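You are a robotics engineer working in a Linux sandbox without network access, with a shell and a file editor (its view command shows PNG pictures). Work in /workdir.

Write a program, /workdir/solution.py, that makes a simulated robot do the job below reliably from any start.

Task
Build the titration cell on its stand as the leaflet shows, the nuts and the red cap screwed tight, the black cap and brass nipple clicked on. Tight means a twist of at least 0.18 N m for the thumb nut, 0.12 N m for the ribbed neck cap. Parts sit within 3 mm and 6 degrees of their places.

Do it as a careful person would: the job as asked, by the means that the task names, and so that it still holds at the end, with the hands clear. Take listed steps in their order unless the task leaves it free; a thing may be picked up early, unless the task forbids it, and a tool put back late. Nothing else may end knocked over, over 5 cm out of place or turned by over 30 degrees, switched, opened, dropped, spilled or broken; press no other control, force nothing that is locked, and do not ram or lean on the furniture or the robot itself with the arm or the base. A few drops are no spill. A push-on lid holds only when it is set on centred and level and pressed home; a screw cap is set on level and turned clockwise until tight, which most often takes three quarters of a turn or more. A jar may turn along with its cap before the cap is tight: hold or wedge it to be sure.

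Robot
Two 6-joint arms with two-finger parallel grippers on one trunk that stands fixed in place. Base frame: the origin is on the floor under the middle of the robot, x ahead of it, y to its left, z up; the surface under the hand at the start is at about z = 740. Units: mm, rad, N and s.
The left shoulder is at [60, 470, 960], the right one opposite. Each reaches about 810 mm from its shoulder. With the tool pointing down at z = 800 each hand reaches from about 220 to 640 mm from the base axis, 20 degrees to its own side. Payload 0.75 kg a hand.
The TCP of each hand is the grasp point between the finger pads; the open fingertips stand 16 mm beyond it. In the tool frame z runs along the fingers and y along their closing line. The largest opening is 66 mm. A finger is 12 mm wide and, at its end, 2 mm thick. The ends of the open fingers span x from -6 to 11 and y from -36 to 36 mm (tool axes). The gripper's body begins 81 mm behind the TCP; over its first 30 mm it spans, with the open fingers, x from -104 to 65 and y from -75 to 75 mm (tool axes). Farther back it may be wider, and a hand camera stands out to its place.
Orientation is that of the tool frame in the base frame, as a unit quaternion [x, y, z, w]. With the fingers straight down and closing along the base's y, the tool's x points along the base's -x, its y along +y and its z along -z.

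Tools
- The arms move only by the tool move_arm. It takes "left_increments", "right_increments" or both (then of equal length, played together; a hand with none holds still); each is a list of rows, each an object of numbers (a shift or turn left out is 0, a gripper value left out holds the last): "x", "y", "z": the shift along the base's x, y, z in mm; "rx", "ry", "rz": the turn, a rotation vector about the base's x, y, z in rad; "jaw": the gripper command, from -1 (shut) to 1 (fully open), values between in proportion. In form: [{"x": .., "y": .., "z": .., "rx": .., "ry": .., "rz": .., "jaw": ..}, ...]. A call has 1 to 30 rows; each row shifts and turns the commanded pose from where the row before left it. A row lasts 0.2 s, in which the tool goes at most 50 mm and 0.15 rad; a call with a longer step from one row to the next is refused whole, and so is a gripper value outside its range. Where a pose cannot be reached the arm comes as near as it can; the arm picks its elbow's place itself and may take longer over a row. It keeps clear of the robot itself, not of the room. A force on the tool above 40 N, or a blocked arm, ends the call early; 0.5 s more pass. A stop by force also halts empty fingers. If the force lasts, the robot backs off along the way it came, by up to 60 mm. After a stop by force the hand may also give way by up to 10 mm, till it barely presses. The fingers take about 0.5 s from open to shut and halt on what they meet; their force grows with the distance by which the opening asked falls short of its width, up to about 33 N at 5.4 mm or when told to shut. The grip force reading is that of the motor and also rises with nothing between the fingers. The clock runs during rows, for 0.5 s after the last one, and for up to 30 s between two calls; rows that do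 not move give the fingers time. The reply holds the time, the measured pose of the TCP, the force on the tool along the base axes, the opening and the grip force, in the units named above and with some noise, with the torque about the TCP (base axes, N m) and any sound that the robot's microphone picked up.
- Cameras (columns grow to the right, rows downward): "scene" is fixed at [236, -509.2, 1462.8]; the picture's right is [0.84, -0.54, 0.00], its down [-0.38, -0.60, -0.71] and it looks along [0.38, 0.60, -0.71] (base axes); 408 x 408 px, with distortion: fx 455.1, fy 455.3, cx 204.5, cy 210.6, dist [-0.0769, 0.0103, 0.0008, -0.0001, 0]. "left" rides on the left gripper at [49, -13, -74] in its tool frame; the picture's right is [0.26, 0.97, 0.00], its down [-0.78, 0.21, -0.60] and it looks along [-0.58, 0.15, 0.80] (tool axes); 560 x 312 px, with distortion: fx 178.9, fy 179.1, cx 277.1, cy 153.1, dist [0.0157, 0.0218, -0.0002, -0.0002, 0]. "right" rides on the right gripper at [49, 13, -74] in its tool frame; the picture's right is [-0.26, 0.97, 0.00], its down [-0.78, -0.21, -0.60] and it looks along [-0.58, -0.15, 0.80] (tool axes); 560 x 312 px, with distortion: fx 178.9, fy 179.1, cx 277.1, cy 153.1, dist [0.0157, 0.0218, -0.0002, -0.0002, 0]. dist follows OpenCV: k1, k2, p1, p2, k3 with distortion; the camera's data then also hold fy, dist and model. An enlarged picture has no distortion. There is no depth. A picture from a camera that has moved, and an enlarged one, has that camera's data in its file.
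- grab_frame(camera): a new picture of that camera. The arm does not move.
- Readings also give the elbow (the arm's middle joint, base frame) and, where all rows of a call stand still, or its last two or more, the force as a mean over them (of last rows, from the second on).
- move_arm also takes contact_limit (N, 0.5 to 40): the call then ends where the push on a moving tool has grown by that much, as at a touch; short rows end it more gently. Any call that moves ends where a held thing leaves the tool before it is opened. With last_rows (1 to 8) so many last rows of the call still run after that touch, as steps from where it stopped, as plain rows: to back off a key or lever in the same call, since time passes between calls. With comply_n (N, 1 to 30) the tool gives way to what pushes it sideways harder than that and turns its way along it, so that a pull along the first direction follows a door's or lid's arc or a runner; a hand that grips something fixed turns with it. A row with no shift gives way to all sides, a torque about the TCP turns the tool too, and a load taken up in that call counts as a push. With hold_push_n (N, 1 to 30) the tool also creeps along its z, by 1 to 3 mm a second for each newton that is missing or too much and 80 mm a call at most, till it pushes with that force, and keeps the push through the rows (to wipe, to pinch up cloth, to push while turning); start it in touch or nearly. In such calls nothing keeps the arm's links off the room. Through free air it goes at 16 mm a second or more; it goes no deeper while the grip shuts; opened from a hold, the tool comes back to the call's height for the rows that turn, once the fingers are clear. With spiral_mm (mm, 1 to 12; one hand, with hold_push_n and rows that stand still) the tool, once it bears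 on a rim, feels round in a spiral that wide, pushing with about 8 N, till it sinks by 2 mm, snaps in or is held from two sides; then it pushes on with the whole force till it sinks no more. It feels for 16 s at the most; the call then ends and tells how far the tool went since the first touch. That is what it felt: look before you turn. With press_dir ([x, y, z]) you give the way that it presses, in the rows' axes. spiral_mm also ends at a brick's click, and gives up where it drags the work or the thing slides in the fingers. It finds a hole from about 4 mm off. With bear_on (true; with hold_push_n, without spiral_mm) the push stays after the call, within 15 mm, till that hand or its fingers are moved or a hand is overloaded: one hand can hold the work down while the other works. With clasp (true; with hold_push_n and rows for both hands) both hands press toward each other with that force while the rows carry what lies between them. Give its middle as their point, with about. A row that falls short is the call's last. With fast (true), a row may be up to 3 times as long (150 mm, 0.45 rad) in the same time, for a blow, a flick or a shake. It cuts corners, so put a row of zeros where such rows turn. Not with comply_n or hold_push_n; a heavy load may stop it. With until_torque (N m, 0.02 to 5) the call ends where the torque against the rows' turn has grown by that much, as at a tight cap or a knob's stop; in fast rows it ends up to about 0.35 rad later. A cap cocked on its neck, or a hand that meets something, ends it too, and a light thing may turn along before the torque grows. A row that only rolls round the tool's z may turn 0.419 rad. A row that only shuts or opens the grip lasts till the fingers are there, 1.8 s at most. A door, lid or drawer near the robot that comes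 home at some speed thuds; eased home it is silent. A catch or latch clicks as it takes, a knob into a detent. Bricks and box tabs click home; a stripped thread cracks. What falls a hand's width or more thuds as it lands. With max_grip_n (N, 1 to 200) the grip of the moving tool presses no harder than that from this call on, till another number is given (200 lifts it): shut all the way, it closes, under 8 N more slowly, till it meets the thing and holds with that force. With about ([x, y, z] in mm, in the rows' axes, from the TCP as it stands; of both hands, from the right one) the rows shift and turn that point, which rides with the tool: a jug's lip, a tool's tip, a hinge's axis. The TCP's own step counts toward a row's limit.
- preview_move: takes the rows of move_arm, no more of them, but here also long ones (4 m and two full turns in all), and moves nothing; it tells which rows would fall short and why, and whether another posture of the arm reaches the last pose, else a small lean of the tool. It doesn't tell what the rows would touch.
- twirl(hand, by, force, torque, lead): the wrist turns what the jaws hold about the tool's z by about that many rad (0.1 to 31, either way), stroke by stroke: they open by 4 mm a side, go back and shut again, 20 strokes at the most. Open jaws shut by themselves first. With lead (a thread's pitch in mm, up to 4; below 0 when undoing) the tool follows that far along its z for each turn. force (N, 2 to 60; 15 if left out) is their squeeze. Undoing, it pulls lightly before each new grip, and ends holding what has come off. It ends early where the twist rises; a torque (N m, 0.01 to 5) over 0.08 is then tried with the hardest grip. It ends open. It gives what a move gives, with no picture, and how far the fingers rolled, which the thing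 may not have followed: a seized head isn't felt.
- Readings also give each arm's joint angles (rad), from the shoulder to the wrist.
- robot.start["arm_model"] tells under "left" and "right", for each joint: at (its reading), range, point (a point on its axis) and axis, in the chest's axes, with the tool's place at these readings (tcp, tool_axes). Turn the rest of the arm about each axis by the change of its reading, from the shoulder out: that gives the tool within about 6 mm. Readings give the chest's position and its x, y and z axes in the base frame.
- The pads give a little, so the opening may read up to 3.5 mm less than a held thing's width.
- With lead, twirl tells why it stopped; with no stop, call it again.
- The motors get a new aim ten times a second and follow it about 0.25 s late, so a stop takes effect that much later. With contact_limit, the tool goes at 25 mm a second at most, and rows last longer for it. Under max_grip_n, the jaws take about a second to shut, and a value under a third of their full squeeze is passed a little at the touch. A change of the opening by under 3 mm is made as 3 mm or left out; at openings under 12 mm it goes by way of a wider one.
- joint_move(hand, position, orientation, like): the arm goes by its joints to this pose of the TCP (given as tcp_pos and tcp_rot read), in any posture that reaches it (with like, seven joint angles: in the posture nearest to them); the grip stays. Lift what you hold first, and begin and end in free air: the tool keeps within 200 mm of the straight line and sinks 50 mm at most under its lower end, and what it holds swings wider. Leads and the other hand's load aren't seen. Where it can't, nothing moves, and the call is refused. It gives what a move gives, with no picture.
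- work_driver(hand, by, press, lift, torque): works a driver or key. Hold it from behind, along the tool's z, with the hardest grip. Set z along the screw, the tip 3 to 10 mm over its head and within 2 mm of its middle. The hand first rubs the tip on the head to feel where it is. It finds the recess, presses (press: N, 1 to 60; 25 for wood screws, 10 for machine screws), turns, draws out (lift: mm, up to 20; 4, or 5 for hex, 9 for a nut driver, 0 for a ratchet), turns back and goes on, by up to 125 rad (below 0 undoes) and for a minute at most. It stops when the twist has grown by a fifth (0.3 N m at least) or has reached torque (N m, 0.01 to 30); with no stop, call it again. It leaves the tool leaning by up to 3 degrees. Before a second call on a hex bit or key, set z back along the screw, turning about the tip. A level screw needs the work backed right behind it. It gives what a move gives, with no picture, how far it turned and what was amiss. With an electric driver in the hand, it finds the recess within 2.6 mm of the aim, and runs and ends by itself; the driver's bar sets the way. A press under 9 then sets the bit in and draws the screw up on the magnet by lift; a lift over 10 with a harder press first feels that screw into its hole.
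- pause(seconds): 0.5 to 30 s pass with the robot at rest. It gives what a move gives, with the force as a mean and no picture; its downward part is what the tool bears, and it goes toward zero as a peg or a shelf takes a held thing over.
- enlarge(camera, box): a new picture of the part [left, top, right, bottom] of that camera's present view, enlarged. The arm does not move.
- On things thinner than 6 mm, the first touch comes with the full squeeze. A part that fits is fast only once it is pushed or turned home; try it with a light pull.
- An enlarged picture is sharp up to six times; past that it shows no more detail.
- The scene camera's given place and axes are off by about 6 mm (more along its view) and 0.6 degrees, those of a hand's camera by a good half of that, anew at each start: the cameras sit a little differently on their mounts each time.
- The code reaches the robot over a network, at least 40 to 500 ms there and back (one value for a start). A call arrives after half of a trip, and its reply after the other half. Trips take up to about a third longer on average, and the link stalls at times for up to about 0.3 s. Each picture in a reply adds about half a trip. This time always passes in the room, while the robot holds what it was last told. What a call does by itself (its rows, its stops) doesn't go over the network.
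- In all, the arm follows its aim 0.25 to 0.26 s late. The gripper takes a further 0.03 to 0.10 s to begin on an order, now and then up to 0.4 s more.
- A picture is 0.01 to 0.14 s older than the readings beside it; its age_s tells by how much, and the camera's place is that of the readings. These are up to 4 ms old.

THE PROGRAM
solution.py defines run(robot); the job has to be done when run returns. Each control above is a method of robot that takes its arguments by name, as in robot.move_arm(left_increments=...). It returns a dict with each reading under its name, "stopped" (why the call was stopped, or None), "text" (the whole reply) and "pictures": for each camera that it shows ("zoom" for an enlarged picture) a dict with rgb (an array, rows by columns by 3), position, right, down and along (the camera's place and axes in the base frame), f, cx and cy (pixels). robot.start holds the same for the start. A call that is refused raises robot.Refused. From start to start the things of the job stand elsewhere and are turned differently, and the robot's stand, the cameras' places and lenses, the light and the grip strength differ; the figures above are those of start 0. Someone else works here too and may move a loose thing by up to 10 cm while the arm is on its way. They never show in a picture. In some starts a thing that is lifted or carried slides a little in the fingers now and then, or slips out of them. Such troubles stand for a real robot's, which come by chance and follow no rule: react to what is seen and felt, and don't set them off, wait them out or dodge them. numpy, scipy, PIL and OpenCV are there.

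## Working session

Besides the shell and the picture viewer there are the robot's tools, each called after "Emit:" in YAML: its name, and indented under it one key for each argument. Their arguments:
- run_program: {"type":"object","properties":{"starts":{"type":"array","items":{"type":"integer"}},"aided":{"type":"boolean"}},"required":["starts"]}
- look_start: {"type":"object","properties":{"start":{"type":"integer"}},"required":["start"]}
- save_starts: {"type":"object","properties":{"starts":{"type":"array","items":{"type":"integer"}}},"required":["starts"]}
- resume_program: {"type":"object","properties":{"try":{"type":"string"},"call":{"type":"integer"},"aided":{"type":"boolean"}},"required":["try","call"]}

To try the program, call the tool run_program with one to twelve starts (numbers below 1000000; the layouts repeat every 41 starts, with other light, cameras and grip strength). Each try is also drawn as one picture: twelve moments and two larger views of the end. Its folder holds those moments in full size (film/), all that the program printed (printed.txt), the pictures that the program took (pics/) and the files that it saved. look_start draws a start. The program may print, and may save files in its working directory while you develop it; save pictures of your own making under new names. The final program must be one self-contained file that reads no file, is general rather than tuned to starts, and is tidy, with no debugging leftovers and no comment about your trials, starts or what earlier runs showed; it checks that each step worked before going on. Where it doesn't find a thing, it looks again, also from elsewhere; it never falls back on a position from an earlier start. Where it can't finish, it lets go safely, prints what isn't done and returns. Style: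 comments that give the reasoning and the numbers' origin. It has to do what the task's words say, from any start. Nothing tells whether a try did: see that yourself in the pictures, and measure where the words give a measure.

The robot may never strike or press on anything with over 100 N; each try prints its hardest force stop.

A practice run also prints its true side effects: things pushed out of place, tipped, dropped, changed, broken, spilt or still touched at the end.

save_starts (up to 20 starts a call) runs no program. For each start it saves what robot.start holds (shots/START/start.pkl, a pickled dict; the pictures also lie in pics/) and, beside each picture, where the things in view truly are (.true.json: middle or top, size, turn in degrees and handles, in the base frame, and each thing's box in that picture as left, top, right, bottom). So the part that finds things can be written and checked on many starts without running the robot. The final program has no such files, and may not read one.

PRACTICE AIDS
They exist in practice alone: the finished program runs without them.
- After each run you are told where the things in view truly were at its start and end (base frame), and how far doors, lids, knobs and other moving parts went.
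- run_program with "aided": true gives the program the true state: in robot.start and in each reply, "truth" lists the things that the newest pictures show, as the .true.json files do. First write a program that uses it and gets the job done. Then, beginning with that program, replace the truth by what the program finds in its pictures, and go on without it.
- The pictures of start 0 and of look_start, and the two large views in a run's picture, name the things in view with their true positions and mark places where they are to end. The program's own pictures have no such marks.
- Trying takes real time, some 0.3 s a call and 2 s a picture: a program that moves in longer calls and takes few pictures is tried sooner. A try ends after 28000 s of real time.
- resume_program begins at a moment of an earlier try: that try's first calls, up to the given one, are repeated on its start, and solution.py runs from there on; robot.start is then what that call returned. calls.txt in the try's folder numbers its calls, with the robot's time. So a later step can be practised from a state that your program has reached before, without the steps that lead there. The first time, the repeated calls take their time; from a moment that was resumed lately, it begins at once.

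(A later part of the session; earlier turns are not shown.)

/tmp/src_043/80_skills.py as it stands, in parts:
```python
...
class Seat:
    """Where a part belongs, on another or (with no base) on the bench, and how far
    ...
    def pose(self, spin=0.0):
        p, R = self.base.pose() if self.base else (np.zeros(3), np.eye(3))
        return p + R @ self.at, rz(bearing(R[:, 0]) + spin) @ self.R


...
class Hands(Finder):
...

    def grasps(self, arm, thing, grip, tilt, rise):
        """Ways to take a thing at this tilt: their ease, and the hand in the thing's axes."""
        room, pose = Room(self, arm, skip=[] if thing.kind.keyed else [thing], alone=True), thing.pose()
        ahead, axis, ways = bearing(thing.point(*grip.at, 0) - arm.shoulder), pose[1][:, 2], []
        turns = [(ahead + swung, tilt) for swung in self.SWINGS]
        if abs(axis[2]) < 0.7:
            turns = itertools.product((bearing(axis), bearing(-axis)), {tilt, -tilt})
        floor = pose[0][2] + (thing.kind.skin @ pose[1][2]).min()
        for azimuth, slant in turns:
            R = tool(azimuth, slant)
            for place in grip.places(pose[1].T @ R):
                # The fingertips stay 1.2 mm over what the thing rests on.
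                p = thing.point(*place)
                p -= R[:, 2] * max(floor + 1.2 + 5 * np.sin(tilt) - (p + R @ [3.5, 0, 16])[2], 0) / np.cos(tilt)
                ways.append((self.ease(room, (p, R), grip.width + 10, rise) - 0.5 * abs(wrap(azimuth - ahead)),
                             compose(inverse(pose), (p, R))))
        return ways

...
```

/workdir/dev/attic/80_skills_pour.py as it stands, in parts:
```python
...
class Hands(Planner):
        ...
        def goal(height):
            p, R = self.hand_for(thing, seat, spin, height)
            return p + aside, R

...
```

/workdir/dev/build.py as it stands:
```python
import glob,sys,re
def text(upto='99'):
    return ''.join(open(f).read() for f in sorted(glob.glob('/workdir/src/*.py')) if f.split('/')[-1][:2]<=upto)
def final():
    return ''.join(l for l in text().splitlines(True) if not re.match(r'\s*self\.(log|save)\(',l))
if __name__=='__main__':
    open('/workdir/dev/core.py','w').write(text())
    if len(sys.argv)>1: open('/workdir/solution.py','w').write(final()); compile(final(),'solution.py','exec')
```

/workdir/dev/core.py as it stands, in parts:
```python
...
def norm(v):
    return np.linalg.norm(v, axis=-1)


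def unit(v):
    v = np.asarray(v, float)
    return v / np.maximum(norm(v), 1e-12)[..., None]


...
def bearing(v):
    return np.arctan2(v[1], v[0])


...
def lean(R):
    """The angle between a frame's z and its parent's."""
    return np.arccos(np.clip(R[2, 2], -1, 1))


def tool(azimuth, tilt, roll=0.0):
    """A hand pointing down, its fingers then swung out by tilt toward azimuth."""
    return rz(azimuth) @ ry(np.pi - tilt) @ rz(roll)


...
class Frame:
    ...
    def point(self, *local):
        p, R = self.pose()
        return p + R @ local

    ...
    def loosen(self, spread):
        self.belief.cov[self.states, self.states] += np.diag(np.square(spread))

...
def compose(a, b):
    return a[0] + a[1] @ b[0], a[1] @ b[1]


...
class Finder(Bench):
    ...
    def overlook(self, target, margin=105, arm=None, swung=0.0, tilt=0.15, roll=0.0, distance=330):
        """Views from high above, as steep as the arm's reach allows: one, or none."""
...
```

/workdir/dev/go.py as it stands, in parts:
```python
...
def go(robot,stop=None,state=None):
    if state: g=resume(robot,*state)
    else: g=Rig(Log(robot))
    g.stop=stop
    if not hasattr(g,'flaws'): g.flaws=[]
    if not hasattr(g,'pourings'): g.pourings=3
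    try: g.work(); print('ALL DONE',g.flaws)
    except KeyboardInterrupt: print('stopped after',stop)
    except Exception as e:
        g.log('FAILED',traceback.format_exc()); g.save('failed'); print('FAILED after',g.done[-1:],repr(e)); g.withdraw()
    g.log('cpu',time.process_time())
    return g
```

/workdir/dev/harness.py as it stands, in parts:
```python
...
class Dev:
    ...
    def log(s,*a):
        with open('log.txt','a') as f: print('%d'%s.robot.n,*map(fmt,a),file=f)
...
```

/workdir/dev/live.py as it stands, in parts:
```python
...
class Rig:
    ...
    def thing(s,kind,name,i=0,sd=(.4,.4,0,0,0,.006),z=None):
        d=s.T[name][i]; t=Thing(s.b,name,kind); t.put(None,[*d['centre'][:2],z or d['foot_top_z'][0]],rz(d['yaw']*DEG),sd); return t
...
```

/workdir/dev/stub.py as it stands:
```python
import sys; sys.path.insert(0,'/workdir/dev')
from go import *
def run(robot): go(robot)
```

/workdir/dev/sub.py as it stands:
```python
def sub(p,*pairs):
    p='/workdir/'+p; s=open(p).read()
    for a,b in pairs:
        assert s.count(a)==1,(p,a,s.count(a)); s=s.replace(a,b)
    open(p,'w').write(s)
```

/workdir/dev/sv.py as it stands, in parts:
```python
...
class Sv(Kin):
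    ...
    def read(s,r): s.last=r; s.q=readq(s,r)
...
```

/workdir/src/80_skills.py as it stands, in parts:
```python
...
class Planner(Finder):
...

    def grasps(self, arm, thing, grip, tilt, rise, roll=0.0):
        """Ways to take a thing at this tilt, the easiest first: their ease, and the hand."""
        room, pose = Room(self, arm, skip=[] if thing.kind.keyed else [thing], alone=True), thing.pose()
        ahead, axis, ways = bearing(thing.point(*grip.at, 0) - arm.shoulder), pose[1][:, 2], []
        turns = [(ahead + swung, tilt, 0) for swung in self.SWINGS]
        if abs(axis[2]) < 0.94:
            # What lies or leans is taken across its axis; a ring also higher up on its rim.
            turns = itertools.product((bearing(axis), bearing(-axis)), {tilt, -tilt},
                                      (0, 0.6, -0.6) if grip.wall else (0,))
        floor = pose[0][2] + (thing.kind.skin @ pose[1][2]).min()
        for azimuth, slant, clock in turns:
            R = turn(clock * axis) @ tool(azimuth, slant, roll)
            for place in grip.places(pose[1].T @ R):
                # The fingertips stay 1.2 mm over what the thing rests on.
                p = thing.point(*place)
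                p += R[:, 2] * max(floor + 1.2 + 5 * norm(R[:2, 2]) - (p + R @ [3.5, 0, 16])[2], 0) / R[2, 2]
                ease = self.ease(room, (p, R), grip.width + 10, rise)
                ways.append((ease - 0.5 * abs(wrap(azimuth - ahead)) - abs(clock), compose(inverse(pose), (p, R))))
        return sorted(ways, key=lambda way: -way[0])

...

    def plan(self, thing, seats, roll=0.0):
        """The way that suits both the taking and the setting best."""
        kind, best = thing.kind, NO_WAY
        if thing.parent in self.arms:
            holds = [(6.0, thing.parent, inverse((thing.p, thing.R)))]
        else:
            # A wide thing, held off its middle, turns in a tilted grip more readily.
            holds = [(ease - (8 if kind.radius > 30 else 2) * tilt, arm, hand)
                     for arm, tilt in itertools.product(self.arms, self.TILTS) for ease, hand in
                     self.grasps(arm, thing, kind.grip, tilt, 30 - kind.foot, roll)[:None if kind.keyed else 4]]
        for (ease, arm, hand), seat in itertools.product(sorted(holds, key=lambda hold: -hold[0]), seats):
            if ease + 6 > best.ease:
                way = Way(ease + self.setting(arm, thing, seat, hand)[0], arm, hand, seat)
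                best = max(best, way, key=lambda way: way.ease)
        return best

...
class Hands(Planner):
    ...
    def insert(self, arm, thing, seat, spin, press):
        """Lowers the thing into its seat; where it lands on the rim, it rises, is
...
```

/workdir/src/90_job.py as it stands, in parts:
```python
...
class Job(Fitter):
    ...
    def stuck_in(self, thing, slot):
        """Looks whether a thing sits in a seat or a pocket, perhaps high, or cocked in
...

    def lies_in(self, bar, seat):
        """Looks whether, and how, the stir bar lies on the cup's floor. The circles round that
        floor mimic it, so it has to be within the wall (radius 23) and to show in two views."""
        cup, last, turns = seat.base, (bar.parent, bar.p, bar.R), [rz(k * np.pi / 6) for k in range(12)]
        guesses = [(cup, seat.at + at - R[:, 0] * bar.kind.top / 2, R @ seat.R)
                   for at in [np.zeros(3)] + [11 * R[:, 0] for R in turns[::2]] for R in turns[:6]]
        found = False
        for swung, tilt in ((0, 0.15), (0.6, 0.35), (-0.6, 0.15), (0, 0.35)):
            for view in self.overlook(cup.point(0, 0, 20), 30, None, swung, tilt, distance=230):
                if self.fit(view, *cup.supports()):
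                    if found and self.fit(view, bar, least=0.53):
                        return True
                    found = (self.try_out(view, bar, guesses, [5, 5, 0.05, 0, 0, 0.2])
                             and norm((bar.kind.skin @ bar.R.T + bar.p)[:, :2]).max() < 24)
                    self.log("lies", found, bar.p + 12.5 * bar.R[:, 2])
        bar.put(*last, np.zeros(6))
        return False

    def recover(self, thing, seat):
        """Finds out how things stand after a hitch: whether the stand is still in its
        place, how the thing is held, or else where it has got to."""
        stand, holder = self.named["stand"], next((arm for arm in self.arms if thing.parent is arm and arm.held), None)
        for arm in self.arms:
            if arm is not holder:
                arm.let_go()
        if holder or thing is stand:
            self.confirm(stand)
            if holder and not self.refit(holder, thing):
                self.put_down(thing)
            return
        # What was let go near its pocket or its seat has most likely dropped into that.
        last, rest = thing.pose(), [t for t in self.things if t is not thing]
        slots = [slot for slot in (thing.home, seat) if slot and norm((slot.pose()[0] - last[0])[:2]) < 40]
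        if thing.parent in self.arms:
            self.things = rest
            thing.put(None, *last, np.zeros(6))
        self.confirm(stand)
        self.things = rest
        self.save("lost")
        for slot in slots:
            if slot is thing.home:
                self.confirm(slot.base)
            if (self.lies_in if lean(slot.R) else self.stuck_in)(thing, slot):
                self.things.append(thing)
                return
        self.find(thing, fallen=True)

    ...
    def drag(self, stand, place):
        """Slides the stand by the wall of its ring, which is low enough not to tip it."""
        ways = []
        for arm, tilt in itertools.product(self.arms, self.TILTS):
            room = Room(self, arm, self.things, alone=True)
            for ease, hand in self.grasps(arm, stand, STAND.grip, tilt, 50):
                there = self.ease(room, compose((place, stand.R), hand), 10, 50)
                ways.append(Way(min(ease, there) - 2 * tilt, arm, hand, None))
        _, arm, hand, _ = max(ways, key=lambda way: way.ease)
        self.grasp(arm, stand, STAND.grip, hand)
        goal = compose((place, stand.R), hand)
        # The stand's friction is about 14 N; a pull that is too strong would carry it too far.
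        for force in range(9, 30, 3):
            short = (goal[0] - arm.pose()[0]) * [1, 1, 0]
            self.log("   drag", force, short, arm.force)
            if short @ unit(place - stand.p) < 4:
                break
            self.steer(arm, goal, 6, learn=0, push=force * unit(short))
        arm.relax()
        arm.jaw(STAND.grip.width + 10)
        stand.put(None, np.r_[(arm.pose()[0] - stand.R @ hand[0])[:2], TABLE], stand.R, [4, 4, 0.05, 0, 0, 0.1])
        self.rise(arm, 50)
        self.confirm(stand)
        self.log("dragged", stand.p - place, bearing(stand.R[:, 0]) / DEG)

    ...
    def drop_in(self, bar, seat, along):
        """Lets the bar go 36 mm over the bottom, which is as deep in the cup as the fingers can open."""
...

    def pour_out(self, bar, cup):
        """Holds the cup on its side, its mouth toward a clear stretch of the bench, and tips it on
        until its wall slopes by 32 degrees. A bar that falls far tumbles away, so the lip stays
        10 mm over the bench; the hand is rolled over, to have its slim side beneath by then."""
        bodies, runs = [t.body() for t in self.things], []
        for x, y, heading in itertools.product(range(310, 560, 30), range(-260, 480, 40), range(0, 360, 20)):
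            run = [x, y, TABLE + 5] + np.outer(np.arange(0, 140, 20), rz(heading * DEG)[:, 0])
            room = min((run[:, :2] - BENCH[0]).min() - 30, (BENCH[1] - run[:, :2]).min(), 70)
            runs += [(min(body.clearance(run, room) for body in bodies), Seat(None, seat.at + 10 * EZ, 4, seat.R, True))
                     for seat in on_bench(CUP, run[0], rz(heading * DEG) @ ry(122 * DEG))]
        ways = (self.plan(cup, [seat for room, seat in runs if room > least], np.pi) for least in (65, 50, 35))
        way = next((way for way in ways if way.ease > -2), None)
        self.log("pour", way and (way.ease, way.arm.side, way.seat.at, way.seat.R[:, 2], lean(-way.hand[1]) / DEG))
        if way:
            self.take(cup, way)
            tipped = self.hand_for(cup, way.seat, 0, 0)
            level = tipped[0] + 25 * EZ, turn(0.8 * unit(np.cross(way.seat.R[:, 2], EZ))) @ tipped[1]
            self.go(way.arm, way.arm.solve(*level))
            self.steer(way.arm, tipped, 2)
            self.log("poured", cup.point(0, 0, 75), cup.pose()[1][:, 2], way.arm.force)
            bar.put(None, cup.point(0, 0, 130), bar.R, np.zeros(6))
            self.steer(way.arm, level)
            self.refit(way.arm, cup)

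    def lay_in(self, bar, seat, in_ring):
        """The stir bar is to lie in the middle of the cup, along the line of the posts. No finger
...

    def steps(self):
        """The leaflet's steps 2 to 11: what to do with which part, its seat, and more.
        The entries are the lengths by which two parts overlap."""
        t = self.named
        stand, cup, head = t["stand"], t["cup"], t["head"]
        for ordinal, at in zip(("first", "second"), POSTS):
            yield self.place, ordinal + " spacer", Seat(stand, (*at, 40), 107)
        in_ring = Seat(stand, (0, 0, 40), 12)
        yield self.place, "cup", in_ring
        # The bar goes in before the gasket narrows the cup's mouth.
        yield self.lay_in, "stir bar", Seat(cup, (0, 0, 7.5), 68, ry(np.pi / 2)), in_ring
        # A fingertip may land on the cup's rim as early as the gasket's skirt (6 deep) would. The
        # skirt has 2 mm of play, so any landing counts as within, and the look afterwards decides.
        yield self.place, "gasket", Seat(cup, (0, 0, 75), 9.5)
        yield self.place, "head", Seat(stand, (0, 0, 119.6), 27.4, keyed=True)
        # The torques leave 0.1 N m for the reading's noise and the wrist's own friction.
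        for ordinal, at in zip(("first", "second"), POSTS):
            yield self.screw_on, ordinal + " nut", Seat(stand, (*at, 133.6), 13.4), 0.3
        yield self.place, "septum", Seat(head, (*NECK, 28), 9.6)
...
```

```bash
cd /workdir; cp src/90_job.py dev/attic/90_job_pour_last.py; python3 - <<'EOF'
import sys,re; sys.path.insert(0,'dev')
from sub import sub
s=open('src/90_job.py').read()
a=s.index("    def lies_in(self, bar, seat):"); b=s.index("    def recover(self, thing, seat):")
s=s[:a]+s[b:]
a=s.index("    def pour_out(self, bar, cup):"); b=s.index("    def steps(self):")
s=s[:a]+'''    def lay_in(self, bar, seat):
        """The stir bar is to lie in the middle of the cup, along the line of the posts. No finger
        reaches the bottom, so a bar that has bounced astray stays so, and the rest is built."""
        cup, stand = seat.base, self.named["stand"]
        if bar.parent is not cup:
            self.drop_in(bar, seat, bearing(stand.R[:, 0]))
        bar.loosen([5, 5, 0.05, 0, 0, 0.2])
        seen = any(self.fit(view, bar, cup) for swung in (0, 0.6, -0.6)
                   for view in self.overlook(cup.point(0, 0, 20), 30, None, swung, distance=230))
        off, axis = bar.point(0, 0, bar.kind.top / 2) - seat.pose()[0], bar.pose()[1][:, 2]
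        self.log("SEATED bar", seen, off @ stand.R, np.arcsin(axis @ stand.R[:, 1]) / DEG)
        if not seen or norm(off) > 3 or abs(axis @ stand.R[:, 1]) > np.sin(6 * DEG):
            self.flaws.append("the stir bar is not seen within 3 mm and 6 degrees of its place in the cup")
        return True

'''+s[b:]
open('src/90_job.py','w').write(s)
sub('src/90_job.py',
('''        in_ring = Seat(stand, (0, 0, 40), 12)
        yield self.place, "cup", in_ring
''','''        yield self.place, "cup", Seat(stand, (0, 0, 40), 12)
'''),
("68, ry(np.pi / 2)), in_ring","68, ry(np.pi / 2))"),
('''            if (self.lies_in if lean(slot.R) else self.stuck_in)(thing, slot):
                self.things.append(thing)
                return
''','''            if thing.kind is BAR and slot is seat:
                # The cup's mouth is 50 mm wide, and its wall hides much of what lies in it.
                thing.put(seat.base, seat.at - seat.R[:, 2] * BAR.top / 2, seat.R, np.zeros(6))
            elif not self.stuck_in(thing, slot):
                continue
            self.things.append(thing)
            return
'''))
sub('src/80_skills.py',
("def grasps(self, arm, thing, grip, tilt, rise, roll=0.0):","def grasps(self, arm, thing, grip, tilt, rise):"),
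("tool(azimuth, slant, roll)","tool(azimuth, slant)"),
("def plan(self, thing, seats, roll=0.0):","def plan(self, thing, seats):"),
("30 - kind.foot, roll)","30 - kind.foot)"))
sub('dev/go.py',("    if not hasattr(g,'pourings'): g.pourings=3\n",""))
EOF
cat src/20_parts.py; ls dev/attic
```

```text
def skin(solid, step):
    """Points about `step` apart on a solid's surface."""
    found = []
    if isinstance(solid, Lathe):
        for corner, side in zip(solid.profile, solid.sides):
            for r, z in np.linspace(corner, corner + side, 2 + int(norm(side) / step))[1:]:
                a = np.linspace(0, 2 * np.pi, 1 + int(2 * np.pi * r / step), endpoint=False)
                found.append(solid.at + np.c_[r * np.cos(a), r * np.sin(a), z + 0 * a])
        return np.vstack(found)
    for triangle in solid.corners[solid.mesh.simplices]:
        n = 1 + int(2 * norm(triangle - triangle[[1, 2, 0]]).max() / step)
        found.append(np.array([(i, j, n - i - j) for i in range(n + 1) for j in range(n + 1 - i)]) / n @ triangle)
    P = np.vstack(found)
    return np.vstack([solid.corners, P[np.unique((P // step).astype(int), axis=0, return_index=True)[1]]])


# ----------------------------------------------------------------------------
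# The parts. Their sizes were measured by fitting outlines to enlarged pictures.
# A part's origin lies on its axis, in the face that bears it when it is fitted.
# ----------------------------------------------------------------------------

TABLE = 740.0


class Grip:
    """Where the fingers take a thing.

    band: the heights between which they may hold it.  width: its thickness there.
    at: the upright line that they close on.  wall: or the radius of a wall round
    that line.
    """

    def __init__(self, band, width, at=(0, 0), wall=0.0):
        self.band, self.width, self.at, self.wall = band, width, at, wall

    def places(self, R):
        """For a hand turned so in the thing's axes, where it has the middle of its
        pads (x = 3.5) on the line and their lowest corner at the foot of the band.
        The tips go well past the line; short of it they squeeze a round thing out."""
        low, high = self.band
        middle, past, cos, sin = (low + min(high, low + 16)) / 2, 8, -R[2, 2], norm(R[:2, 2])
        if self.wall and abs(cos) < 0.6:
            return []      # the rest of the wall is in the inner finger's way
        if cos > 0.5:
            past = max((middle - low - 5 * sin) / cos, 4.5)
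            middle = low + 5 * sin + past * cos
        return [[*self.at, middle] - R @ [3.5, y, 16 - past] for y in {self.wall, -self.wall}]


class Kind:
    """What is alike in all things of one sort.

    colour: what catches the eye on it, if anything does.  patch: the middle and
    radius of that, if it is not the whole.  keyed: its turn about z matters.
    bold: how strong its edges are against those of most things.
    """

    def __init__(self, solids, grip=None, colour=None, patch=None, keyed=False, bold=1.0):
        self.solids, self.grip, self.colour, self.keyed, self.bold = solids, grip, colour, keyed, bold
        self.skin = np.vstack([skin(s, 3 + np.ptp(s.corners[:, 0]) / 30) for s in solids])
        self.foot, self.top = self.skin[:, 2].min(), self.skin[:, 2].max()
        self.radius = norm(self.skin[:, :2]).max()
        self.patch = np.array(patch or (0, 0, (self.foot + self.top) / 2, self.radius))

    def rests(self):
        """The turns in which it can lie on a level top: upright, on its side, upside
        down. On an end it stays only if it may lean by 11 degrees without toppling."""
        if self.keyed:
            return [np.eye(3)]
        outline = np.c_[norm(self.skin[:, :2]), self.skin[:, 2] - self.skin[:, 2].mean()].round(2)
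        hull, faces = ConvexHull(np.vstack([outline, outline * [-1, 1]])), []
        for ends, (out, up, offset) in zip(hull.points[hull.simplices], hull.equations):
            along = ends @ [up, -out]
            faces.append((min(-along.min(), along.max()) / -offset, np.arctan2(out, -up)))
        side = max(face for face in faces if 1 < face[1] < 2.1)[1]
        ends = [abs(angle) for margin, angle in faces if margin > 0.2 and abs(np.sin(angle)) < 0.01]
        return [ry(angle) for angle in sorted([side, *ends])]

    def leans(self):
        """First guesses for how it lies when it is propped up on something."""
        return [np.eye(3)] if self.keyed else [ry(angle * DEG) for angle in range(10, 180, 20)]


def tube(bore, outside, low, high, **options):
    return Lathe([(bore, low), (outside, low), (outside, high), (bore, high)], **options)


def rod(*outline, **options):
    """A solid through these (radius, height) corners, from the bottom up."""
    return Lathe([(0, outline[0][1]), *outline, (0, outline[-1][1])], **options)


def mark(radius, height, x, y):
    """A circle that shows on a face."""
    return Lathe([(0, height - 0.1), (radius, height), (0, height)], (x, y, 0), glass=True)


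# Colours as View.tints measures them against the bench top.
BLACK, BLUE, BRASS = (0.05, -0.03, -0.42), (-0.39, 0.54, -0.3), (0.27, -0.72, -0.18)
GREEN, ORANGE, RED = (-0.65, -0.45, -0.33), (0.63, -1.0, -0.12), (1.05, 0.0, -0.25)
PALE_BLUE, YELLOW = (-0.19, 0.28, -0.16), (0.24, -1.22, -0.17)

PORTS = {"green": (-16.5, -16.5), "yellow": (16.5, 16.5), "blue": (-16.5, 16.5)}
NECK = (16.5, -16.5)
POSTS = ((-55, 0), (55, 0))

STAND = Kind([Block((-74.9, -64.8, 0), (74.9, 64.8, 40), rounding=3.8),
              Lathe([(26.53, 40), (33.8, 40), (33.8, 52), (28.45, 52), (26.53, 50)])]
             + [rod((3.95, 40), (3.95, 144.7), (2.8, 147), at=(*at, 0)) for at in POSTS],
             Grip((43, 52), 7.3, wall=30.15), BLACK, (0, 0, 47, 40), keyed=True)
TRAY = Kind([Block((-105.4, -52.4, 0), (110, 47.9, 10))], None, PALE_BLUE, (0, 0, 10, 70), keyed=True)
RACK = Kind([Block((-105, -20, 78), (105, 20, 89.7)), Block((-105, -35, 0), (105, 35, 7)),
             Block((-105, -20, 7), (-97, 20, 78)), Block((97, -20, 7), (105, 20, 78))],
            None, YELLOW, (75, 0, 102, 12), keyed=True)      # its patch is the indicator in it
LEAFLET = Kind([Block((0, -211, 0), (3, 211, 303))], keyed=True)

HEAD = Kind([Block((-37, -37, 0), (37, 37, 14)), Block((37, -17, 0), (71, 17, 14)),
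             Block((-71, -17, 0), (-37, 17, 14)), tube(5.3, 7.5, 14, 28, at=(*NECK, 0), plain=(0,))]
            + [mark(4.6, 14, *at) for at in POSTS]
            + [mark(r, 14, *at) for at in PORTS.values() for r in (8.63, 14.45)],
            Grip((16.5, 28), 15.5, at=NECK), YELLOW, (*PORTS["yellow"], 14, 18), keyed=True)
CUP = Kind([Lathe([(0, 0), (25, 0), (25, 16), (33, 28), (33, 74.6), (31, 74.6), (31, 29), (23, 17), (23, 3), (0, 3)],
                  glass=True, plain=(2, 3, 5, 6, 7, 8), lines=[(33, z) for z in (34.5, 46.5, 58.5)])],
           Grip((62, 74.6), 3.5, wall=32), bold=0.85)
GASKET = Kind([Lathe([(35.2, -6), (37.4, -6), (37.4, 3.9), (30.2, 3.9), (30.2, 0), (35.2, 0)])],
              Grip((-0.3, 3.9), 7.2, wall=33.8), ORANGE, (0, 0, 0, 45), bold=1.2)
SPACER = Kind([Lathe([(4.4, 0), (8.92, 0), (8.92, 79.3), (6.2, 79.3), (4.4, 77)])], Grip((52, 75), 17.8),
              patch=(0, 0, 40, 24))
STIR_BAR = Kind([rod((2.2, 0), (3.85, 1.3), (4.45, 4), (4.45, 21), (3.85, 23.7), (2.2, 25), plain=(3, 4))],
                Grip((8, 17), 8.9), patch=(0, 0, 12.5, 9))
NUT = Kind([Lathe([(4.3, 0), (8.3, 0), (8.3, 4.9), (13.8, 4.9), (13.8, 15.7), (4.3, 15.7)])],
           Grip((3.5, 15.7), 27.6), BLACK)
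SEPTUM = Kind([rod((4.8, -9.6), (4.8, 0), (7.55, 0), (7.55, 5.1))], Grip((0, 5.1), 15.1), bold=0.92)
RED_CAP = Kind([Lathe([(8.3, 0), (12.43, 0), (12.43, 19.9), (4.4, 19.9), (4.4, 17), (8.3, 17)])],
               Grip((6, 19.9), 24.8), RED)
SLEEVE = Kind([Lathe([(5.55, -12.5), (8.2, -12.5), (8.2, 0), (10.44, 0), (10.44, 8.5), (7.3, 8.5), (5.55, 6.5)])],
              Grip((1.5, 8.5), 20.9))
GAS_INLET = Kind([rod((8.86, 0), (8.86, 19.7), (3.96, 19.7), (3.96, 27), (3, 28)),
                  rod((2.5, -74), (2.5, -25), (4.8, -20), (4.8, 0))], Grip((6, 19.7), 17.7), GREEN, (0, 0, 10, 11))
INDICATOR = Kind([rod((8.9, 0), (8.9, 23.8), (3.96, 23.8), (3.96, 31), (3, 32)),
                  rod((3, -72), (4.8, -70), (4.8, 0), glass=True)], Grip((8, 23.8), 17.8), YELLOW, (0, 0, 12, 11))
GENERATOR = Kind([Lathe([(0, 0), (9.41, 0), (9.41, 27), (6.22, 27), (5.04, 25.8), (5.04, 14), (0, 14)],
                        lines=[(9.41, 13.5)]),
                  rod((3, -74), (4.8, -72), (4.8, 0), glass=True)], Grip((10, 27), 18.8), BLUE, (0, 0, 13, 11))
NIPPLE = Kind([Lathe([(4.2, 0), (7.48, 0), (7.48, 12.7), (2.9, 12.7), (2.9, 20), (2.2, 25.1), (0, 25.1), (0, 9),
                      (4.2, 9)], plain=(4,), lines=[(7.48, 8.6)])], Grip((3, 12.7), 15), BRASS)
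BLACK_CAP = Kind([Lathe([(4.2, 0), (7.97, 0), (7.97, 14.9), (6, 17), (0, 17), (0, 9), (4.2, 9)],
                        lines=[(7.97, 9.2)])], Grip((3.5, 14.9), 15.9), BLACK)
BEAD_TUBE = Kind([rod((4.6, -11), (4.6, 0), (9, 0), (10.5, 2.8), (10.5, 33), (8, 37.2), plain=(4, 5)),
                  tube(5.5, 8, 37.2, 47.3, glass=True)], Grip((14, 32), 21), patch=(0, 0, 18, 18))
STOPPER = Kind([rod((4.8, -10), (4.8, 0), (7.87, 0), (7.87, 11.2))], Grip((2, 11.2), 15.7), bold=0.88)

# The tray's pockets, 55 mm apart and 6 deep, and the rack's holes, 50 mm apart.
POCKETS = {"first sleeve": (SLEEVE, -82.5, -27.5), "second sleeve": (SLEEVE, -27.5, -27.5),
           "third sleeve": (SLEEVE, 27.5, -27.5), "septum": (SEPTUM, 82.5, -27.5),
           "first spacer": (SPACER, -82.5, 27.5), "second spacer": (SPACER, -27.5, 27.5),
           "stir bar": (STIR_BAR, 27.5, 27.5), "stopper": (STOPPER, 82.5, 27.5)}
HOLES = {"gas inlet": (GAS_INLET, -75), "generator": (GENERATOR, -25),
         "bead tube": (BEAD_TUBE, 25), "indicator": (INDICATOR, 75)}
# In the order of the search: what has been found is not taken for something smaller.
LOOSE = {"head": HEAD, "gasket": GASKET, "red cap": RED_CAP, "first nut": NUT, "second nut": NUT,
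         "black cap": BLACK_CAP, "nipple": NIPPLE, "cup": CUP}

# The gripper in the tool's axes, carved from pictures of it. A finger's y
# counts from its inner face.
FINGER = Hull([(x, y, z) for z, xs, ys in (
    (16, (-1.5, 8.5), (0, 2)), (0, (-8, 12.5), (0, 8.5)), (-30, (-21, 22), (2, 22)),
    (-48, (-28, 30), (4, 25.5)), (-70, (-21, 22), (5, 27))) for x in xs for y in ys])
PALM = [Hull([(i * x, j * y, z) for x, y in ((22, 75), (38, 30)) for i in (1, -1) for j in (1, -1)
              for z in (-70, -106)]),
        Block((-38, -32, -200), (38, 32, -106), drawn=False),
        Block((-104, -30, -150), (-38, 30, -92), drawn=False),
        Block((40, -24, -92), (63, 24, -68), drawn=False)]
FINGER_SKIN = np.vstack([(P := skin(FINGER, 2.5))[P[:, 2] > -5], (P := skin(FINGER, 6))[P[:, 2] <= -5]])
PALM_SKIN = np.vstack([skin(solid, 9) for solid in PALM])
LINK = rod((45, -45), (45, 345), drawn=False)
80_skills_pour.py
90_job_pour.py
90_job_pour_last.py
```

```bash
cd /workdir; python3 - <<'EOF'
import sys,re; sys.path.insert(0,'dev')
from sub import sub
sub('src/90_job.py',
('''            if thing.kind is BAR and slot is seat:
                # The cup's mouth is 50 mm wide, and its wall hides much of what lies in it.
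                thing.put(seat.base, seat.at - seat.R[:, 2] * BAR.top / 2, seat.R, np.zeros(6))
''','''            if thing.kind is STIR_BAR and slot is seat:
                # The cup's mouth is 62 mm wide, and its wall hides much of what lies in it.
                thing.put(seat.base, seat.at - seat.R[:, 2] * STIR_BAR.top / 2, seat.R, np.zeros(6))
'''))
EOF
grep -n "drag" runs/064_start135/log.txt | head -40; grep -n "drag" runs/064_start88/log.txt | head -30; cat src/40_arm.py
```

```text
118:85    drag 9 [-162.2  -83.8    0. ] [-5.4  6.4  1.2]
119:87    drag 12 [-23.6 -15.4  -0. ] [17.2  8.5  2.1]
120:88    drag 15 [-13.5  -8.9  -0. ] [ 7.8 22.5  9.1]
121:89    drag 18 [-12.1  -7.   -0. ] [12.1 19.  10.4]
122:90    drag 21 [-12.2  -6.9  -0. ] [12.5 21.9  8.1]
123:91    drag 24 [-12.8  -7.   -0. ] [13.6 14.2 11.8]
124:92    drag 27 [-11.9  -6.6  -0. ] [10.4 22.7  6.6]
135:88    drag 9 [-104.3  -61.5   -0. ] [-4.4  5.2  0.7]
136:89    drag 12 [-38.7 -24.8  -0. ] [20.1  4.1 -9.3]
137:90    drag 15 [-27.3 -17.2  -0. ] [12.  16.   7.6]
138:91    drag 18 [-24.3 -14.7  -0. ] [11.  20.3  9.1]
139:92    drag 21 [-19.4 -10.5  -0. ] [11.2 22.   6.2]
140:93    drag 24 [-12.3  -5.8  -0. ] [18.1 10.2 14.7]
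141:94    drag 27 [-5.2 -1.6 -0. ] [19.4 10.  12.9]
143:100 dragged [-13.   -2.2   0. ] -83.83


# ----------------------------------------------------------------------------
# The arms.
# ----------------------------------------------------------------------------

# Link lengths and the upper arm's crook, as they follow from the joints'
# points in robot.start["arm_model"].
UPPER_ARM, FOREARM, HAND, CROOK = 305.85, 300.0, 199.8, 0.19597
OPENING = 66.0

# How far the real hand may be from the readings. The task's "2 to 6 degrees"
# are mostly fixed offsets of the joints; then come bending under the arm's
# weight (rad per N m) and the shoulder's place and lean.
ARM_SPREAD = [0.035] * 6 + [0, 3e-4, 5e-4, 5e-3, 5e-3, 0] + [2, 2, 2, 0.004, 0.004, 0]
# What that model leaves over; it is new after about 100 mm of travel.
SLACK_SPREAD = [0.25] * 3 + [0.0015] * 3

# A joint stops short of its aim: it sags (rad per N m of weight), and its
# friction holds it back against the way it moves (rad, and rad per N m).
# These are first guesses; Arm.lag learns the rest from the readings.
SAG = np.array([0, -2.4, -1.3, -15, 0, 0]) / 1000
DRAG = np.array([2.6, 7.0, 7.5, 2.0, 3.0, 3.0]) / 1000
LOAD_DRAG = np.array([0, 1.2, 0, 0, 0, 0]) / 1000
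# The joints' stiffness (N m per rad), from their lag while the hand presses.
STIFFNESS = np.array([180, 250, 550, 25, 40, 19])


class Arm:
    """Steers the real hand, not the command, and is the frame of that hand."""
    parent = None
    rides_on = Frame.rides_on
    point = Frame.point

    def __init__(self, robot, belief, side):
        self.robot, self.side, self.sign = robot, side, 1 if side == "right" else -1
        model = robot.start["arm_model"][side]
        self.shoulder = np.add(model["point"][1], robot.start["chest position"])
        self.limits = np.delete(model["range"], 2, 0)      # the third joint is a dummy
        # Near a straight wrist its two rolls race each other, and the hand strays
        # from its readings by degrees. The wrist is therefore kept bent one way.
        self.limits[4, 0] = 0.31
        self.q = np.delete(model["at"], 2)
        self.gap, self.force = robot.start[side + "_finger_gap"], np.zeros(3)
        self.errors = np.zeros(len(ARM_SPREAD) + len(SLACK_SPREAD))
        belief.enlist(self, ARM_SPREAD + SLACK_SPREAD)
        self.way, self.lag = np.ones(6), np.zeros((2, 6))
        self.aim = self.command = self.other = None
        self.held = 0.0      # the opening with which it holds a thing
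        self.shut = self.snapped = False

    # --- kinematics ---

    def chain(self, q):
        """The hand's pose, and each joint's axis and a point on it."""
        swung = rz(self.sign * q[0])
        elbow = self.shoulder + swung @ ry(q[1] + CROOK)[:, 2] * UPPER_ARM
        fore = swung @ ry(q[1] + q[2])
        wrist = elbow + fore[:, 2] * FOREARM
        rolled = fore @ rz(self.sign * q[3])
        R = rolled @ ry(q[4]) @ rz(self.sign * q[5])
        axes = np.array([self.sign * EZ, swung[:, 1], swung[:, 1],
                         self.sign * fore[:, 2], rolled[:, 1], self.sign * R[:, 2]])
        pivots = np.array([self.shoulder, self.shoulder, elbow, wrist, wrist, wrist])
        return wrist + R[:, 2] * HAND, R, axes, pivots

    def rates(self, q):
        p, _, axes, pivots = self.chain(q)
        return np.vstack([np.cross(axes, p - pivots).T, axes.T])

    def weight(self, q):
        """Torque of the arm's weight at each joint (N m), from rough masses (kg)."""
        _, R, axes, pivots = self.chain(q)
        shoulder, elbow, wrist = pivots[1:4]
        places = np.array([(shoulder + elbow) / 2, (elbow + wrist) / 2, wrist, wrist + 80 * R[:, 2]])
        masses = np.array([1.2, 1.0, 0.4, 0.9]) * (np.arange(6)[:, None] <= [1, 2, 3, 5])
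        moments = masses @ places - masses.sum(1)[:, None] * pivots
        return -9.81e-3 * (moments[:, 1] * axes[:, 0] - moments[:, 0] * axes[:, 1])

    def bent(self, q):
        return q + self.errors[:6] + self.errors[6:12] * self.weight(q)

    def pose(self, q=None):
        """Where the real hand is at these readings."""
        p, R, _, _ = self.chain(self.bent(self.q if q is None else q))
        W, e = turn(self.errors[15:18]), self.errors
        return self.shoulder + W @ (p - self.shoulder) + e[12:15] + e[18:21], turn(e[21:]) @ W @ R

    def solve(self, p, R):
        """The readings at which the real hand has this pose; None if out of reach."""
        W, e = turn(self.errors[15:18]), self.errors
        R = W.T @ turn(-e[21:]) @ R
        wrist = (p - e[12:15] - e[18:21] - self.shoulder) @ W - R[:, 2] * HAND
        cos = (wrist @ wrist - UPPER_ARM ** 2 - FOREARM ** 2) / (2 * UPPER_ARM * FOREARM)
        # Nearly straight, the elbow answers a mm with a degree; folded up, the
        # hand comes too near the upper arm and the trunk.
        if not -0.75 < cos < 0.985:
            return None
        bend = np.arccos(cos)
        rise = (np.arctan2(norm(wrist[:2]), wrist[2])
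                - np.arctan2(FOREARM * np.sin(bend), UPPER_ARM + FOREARM * cos))
        M = (rz(bearing(wrist)) @ ry(rise + bend)).T @ R
        q = np.array([self.sign * bearing(wrist), rise - CROOK, bend + CROOK,
                      self.sign * bearing(M[:, 2]), lean(M), self.sign * np.arctan2(M[2, 1], -M[2, 0])])
        q = q - (self.bent(q) - q)
        return q if ((q > self.limits[:, 0] + 0.03) & (q < self.limits[:, 1] - 0.03)).all() else None

    def strain(self, q):
        """How awkward a posture is, counted like mm of clearance: a nearly straight elbow
        or wrist, a forearm rolled over, and most of all a joint with no way left to go."""
        if q is None:
            return np.inf
        bend, spare = q[2] - CROOK, np.minimum(q - self.limits[:, 0], self.limits[:, 1] - q).min()
        return (12 * max(0, 0.65 - bend) + 10 * max(0, 0.55 - q[4]) + 0.5 * abs(q[3])
                + 80 * max(0, 0.35 - bend, 0.13 - spare))

    def jacobian(self, about):
        J = np.zeros((6, len(self.belief.cov)))
        p = self.pose()[0]
        at_hand = twist_map(p, np.eye(3), about)
        joints = at_hand @ self.rates(self.bent(self.q))
        J[:, self.states] = np.hstack([joints, joints * self.weight(self.q),
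                                       twist_map(self.shoulder, np.eye(3), about), at_hand])
        return J

    def absorb(self, change):
        self.errors += change

    def bodies(self, q=None):
        """Its two fingers, its palm and its two links."""
        q = self.q if q is None else q
        (p, R), joints = self.pose(q), self.chain(self.bent(q))[3][1:4]
        return ([Body([FINGER], p + s * R[:, 1] * self.gap / 2, R * [1, s, 1]) for s in (1, -1)] + [Body(PALM, p, R)]
                + [Body([LINK], a, swing(EZ, unit(b - a))) for a, b in zip(joints, joints[1:])])

    def sharpened(self, q, p, R=None):
        """Joint readings come in whole mrad; a pose read with them is finer."""
        p0, R0, _, _ = self.chain(q)
        J = self.rates(q)
        A, b = [np.eye(6) / 4e-4, J[:3] / 0.08], [np.zeros(6), (p - p0) / 0.08]
        if R is not None:
            A, b = [np.eye(6) / 4e-3, J[:3] / 0.05, J[3:] / 2e-4], [b[0], (p - p0) / 0.05, rotvec(R @ R0.T) / 2e-4]
        return q + np.linalg.lstsq(np.vstack(A), np.concatenate(b), rcond=None)[0]

    def note(self, reply):
        q = self.sharpened(np.delete(reply[self.side + "_joint angles"], 2), reply[self.side + "_tcp_pos"])
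        keep = np.exp(-norm(self.rates(q) @ (q - self.q) * [1, 1, 1, 200, 200, 200]) / 100)
        self.belief.fade(slice(self.states.stop - 6, self.states.stop), keep, SLACK_SPREAD)
        self.errors[18:] *= keep
        self.q, self.gap = q, reply[self.side + "_finger_gap"]
        self.force = np.array(reply.get(self.side + "_mean force", reply[self.side + "_ft_force"]))

    # --- motion ---

    def call(self, name, **arguments):
        try:
            reply = getattr(self.robot, name)(**arguments)
        except self.robot.Refused as refusal:
            raise Hitch("the robot refused a move: %s" % refusal)
        self.note(reply)
        self.other.note(reply)
        self.snapped |= "snap" in reply["text"]
        return reply

    def lead(self, q, push=np.zeros(3)):
        """By how much the aim has to be ahead for the joints to come to q and push so.
        A goal beyond what the hand touches would not do for a push: the shoulder
        stays behind, the wrist goes on, and the push is askew."""
        weight = self.weight(q)
        return (SAG * weight + self.way * (DRAG + LOAD_DRAG * abs(weight))
                + (self.lag[0] * (1 - self.way) + self.lag[1] * (1 + self.way)) / 2
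                + push @ self.rates(q)[:3] / 1000 / STIFFNESS)

    def relax(self):
        """Aims at where the hand would stay without friction, so that it neither
        presses on what it holds nor creeps when it is shaken."""
        self.way = np.zeros(6)
        self.send(self.rows([self.q + self.lead(self.q)]))

    def anchor(self):
        """Rows only add to the command, which no reading gives. A joint move to where
        the hand is makes the command known; where that fails, the reading is near it.
        An elbow that has snapped through is bent back on the way."""
        self.aim = self.q + self.lead(self.q) + max(CROOK + 0.15 - self.q[2], 0) * np.array([0, -0.5, 1, 0, -0.5, 0])
        p, R, _, _ = self.chain(self.aim)
        try:
            failed = self.call("joint_move", hand=self.side, position=p.tolist(),
                               orientation=Rotation.from_matrix(R).as_quat().tolist(),
                               like=np.insert(self.aim, 2, 0).tolist())["stopped"]
        except Hitch:
            failed = True
        self.aim = self.q if failed else self.aim
        self.command = self.chain(self.aim)[:2]

    def rows(self, aims, most=0.13):
        """Rows through these joint aims, split to stay under 50 mm and `most` rad."""
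        rows = []
        for aim in aims:
            steps = np.array([self.rates(q) @ (aim - self.aim) for q in (self.aim, (self.aim + aim) / 2, aim)])
            count = 1 + int(max(norm(steps[:, :3]).max() / 42, norm(steps[:, 3:]).max() / most))
            for q in np.linspace(self.aim, aim, count + 1)[1:]:
                (p, R, _, _), (p0, R0) = self.chain(q), self.command
                # Rounded as the robot rounds them, or the command would drift.
                shift, spin = (p - p0).round(1), (rotvec(R @ R0.T) / DEG).round(2) * DEG
                self.command = p0 + shift, turn(spin) @ R0
                rows.append(dict(zip(("x", "y", "z", "rx", "ry", "rz"), np.r_[shift, spin].tolist())))
            self.aim = aim
        return rows

    def send(self, rows, **options):
        for first in range(0, len(rows), 30):
            reply = self.call("move_arm", **{self.side + "_increments": rows[first:first + 30]}, **options)
            reply["stopped"] = reply["stopped"] or "out of reach" in reply["text"]
            if reply["stopped"]:
                self.anchor()
                break
        if self.gap < min(0.5 * self.held, 2.5):
            self.held = 0.0
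            raise Hitch("it slipped out of the %s hand" % self.side)
        return reply

    def follow(self, path, learn=0.6, jaw=None, push=np.zeros(3)):
        """Through these readings, one to a row, with friction allowed for."""
        aims, last = [], self.q
        for q in path:
            self.way = np.where(abs(q - last) > 5e-4, np.sign(q - last), self.way)
            aims.append(q + self.lead(q, push))
            last = q
        rows = self.rows(aims)
        if jaw is not None and not self.held:
            rows[0]["jaw"], self.shut = float(2 * jaw / OPENING - 1), False
        if self.send(rows)["stopped"]:
            raise Hitch("the %s arm was stopped on its way" % self.side)
        # Each aim also has some chance error, so only a share of a miss is learnt.
        miss = learn * np.clip(path[-1] - self.q, -0.02, 0.02)
        self.lag = np.clip(self.lag + miss * (0.75 + np.outer([-0.25, 0.25], self.way)), -0.05, 0.05)

    def bear(self, q, force):
        """Pushes straight down from q."""
        return self.send(self.rows([q + self.lead(q, -force * EZ)]))

    def roll(self, to, step, **options):
        """Turns the last joint alone, `step` rad to a row; the others rest on their friction."""
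        return self.send(self.rows([np.r_[self.aim[:5], self.sign * to]], step), **options)

    def joint_path(self, start, goal, step=30):
        """Evenly in the joints, about `step` mm to a row."""
        change = goal - start
        span = max(norm(self.rates((start + goal) / 2)[:3] @ change), abs(change).max() * 250)
        return list(np.linspace(start, goal, 2 + int(span / step))[1:])

    def line(self, start, goal, step=10):
        """Straight from one pose to another; None if some of it is out of reach."""
        shift, spin = goal[0] - start[0], rotvec(goal[1] @ start[1].T)
        count = 1 + int(max(norm(shift), norm(spin) * 150) / step)
        path = [self.solve(start[0] + k * shift, turn(k * spin) @ start[1])
                for k in np.arange(1, count + 1) / count]
        return None if any(q is None for q in path) else path

    def eased(self, path):
        """The same path with its last step drawn out, so that nothing overshoots."""
        before = path[-2] if len(path) > 1 else self.q
        return path[:-1] + [before + k * (path[-1] - before) for k in (0.6, 0.9, 1)]

    def jaw(self, opening):
        self.held, self.shut = 0.0, not opening
        self.send([{"jaw": float(2 * opening / OPENING - 1)}, {}])

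    def let_go(self):
        if self.shut:
            self.jaw(min(self.gap + 10, OPENING))
```

```bash
cd /workdir; python3 - <<'EOF'
import sys,re; sys.path.insert(0,'dev')
from sub import sub
sub('src/90_job.py',
('''        goal = compose((place, stand.R), hand)
        # The stand's friction is about 14 N; a pull that is too strong would carry it too far.
        for force in range(9, 30, 3):
            short = (goal[0] - arm.pose()[0]) * [1, 1, 0]
            self.log("   drag", force, short, arm.force)
            if short @ unit(place - stand.p) < 4:
                break
''','''        goal, short = compose((place, stand.R), hand), None
        # The stand's friction is about 14 N; a pull that is too strong would carry it too far.
        # Where more than that no longer moves it, the arm is at its limit, and needs a new hold.
        for force in range(9, 30, 3):
            short, before = (goal[0] - arm.pose()[0]) * [1, 1, 0], short
            self.log("   drag", force, short, arm.force)
            if short @ unit(place - stand.p) < 4 or (force > 18 and norm(short - before) < 1.5):
                break
'''))
EOF
python3 dev/build.py && cp dev/stub.py solution.py && python3 dev/lint.py 2>&1 | tail -5; cat dev/lint.py | head -30; cat dev/sm.py
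```

```text
2236 lines
import ast,sys,re
sys.path.insert(0,'/workdir/dev'); import build
src=build.final(); T=ast.parse(src)
for i,l in enumerate(src.split('\n')):
    if len(l)>120: print('long',i+1)
for f in ast.walk(T):
    if isinstance(f,ast.FunctionDef):
        st={n.id for n in ast.walk(f) if isinstance(n,ast.Name) and isinstance(n.ctx,ast.Store)}|{a.arg for a in f.args.args}
        ld={n.id for n in ast.walk(f) if isinstance(n,ast.Name) and isinstance(n.ctx,ast.Load)}
        u=st-ld-{'_','self'}
        if u: print('unused',f.name,u)
        if len(re.findall(r'\b%s\b'%f.name,src))<2: print('never called',f.name)
for n in T.body:
    if isinstance(n,ast.Assign):
        for x in ast.walk(n.targets[0]):
            if isinstance(x,ast.Name) and len(re.findall(r'\b%s\b'%x.id,src))<2: print('unused const',x.id)
for a in set(re.findall(r'self\.(\w+)',src)):
    if len(re.findall(r'\.%s\b'%a,src))<2 and not re.search(r'(def %s\(|\b%s\b[\w, ]* = )'%(a,a),src): print('attr',a)
print(len(src.split('\n')),'lines')
import sys,glob,re
for d in sorted(glob.glob('/workdir/runs/%s*'%sys.argv[1]),key=lambda d:(d.split('/')[-1][:3],int(d.split('start')[-1]))):
    last=None; out=[]; notes=[]; tw=[]; plan=None
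    for l in open(d+'/log.txt'):
        w=l.split()
        if not w: continue
        if 'SAVED' in l and '_over' not in l and w[2]!='lost':
            n=int(w[0]); c=n-(last or n); last=n
            usual={'first_nut':105,'second_nut':105,'red_cap':85,'nipple':70,'black_cap':70,'stir_bar':75}.get(w[2],52)
            if c>usual or notes: out.append('%s@%d(%d)%s'%(w[2],n,c,' '+'; '.join(notes) if notes else ''))
            notes=[]
        elif re.search(r' (AGAIN|LOST|FAILED|NOTE)',l): notes.append(' '.join(w)[:70].replace(' Traceback (most recent call last):',''))
        elif 'SEATED bar' in l: notes.append(l.split('SEATED')[1].strip())
        elif ' twist ' in l: tw.append(w[2])
        elif ' turned ' in l and tw: notes.append('T'+str(max(tw))+'/%d'%len(tw)); tw=[]
        elif 'TEXT' in l and not re.search('torque grew|heard: snap$|stops so far',l.strip()): notes.append(' '.join(w)[:70]) if sum('TEXT' in x for x in notes)<2 else None
        elif ' plan ' in l and (l.count('(')!=1 or '(-' in l): notes.append(' '.join(w[1:]).replace("'",'').replace(', ',','))
    print(d.split('/')[-1],' | '.join(out))
```

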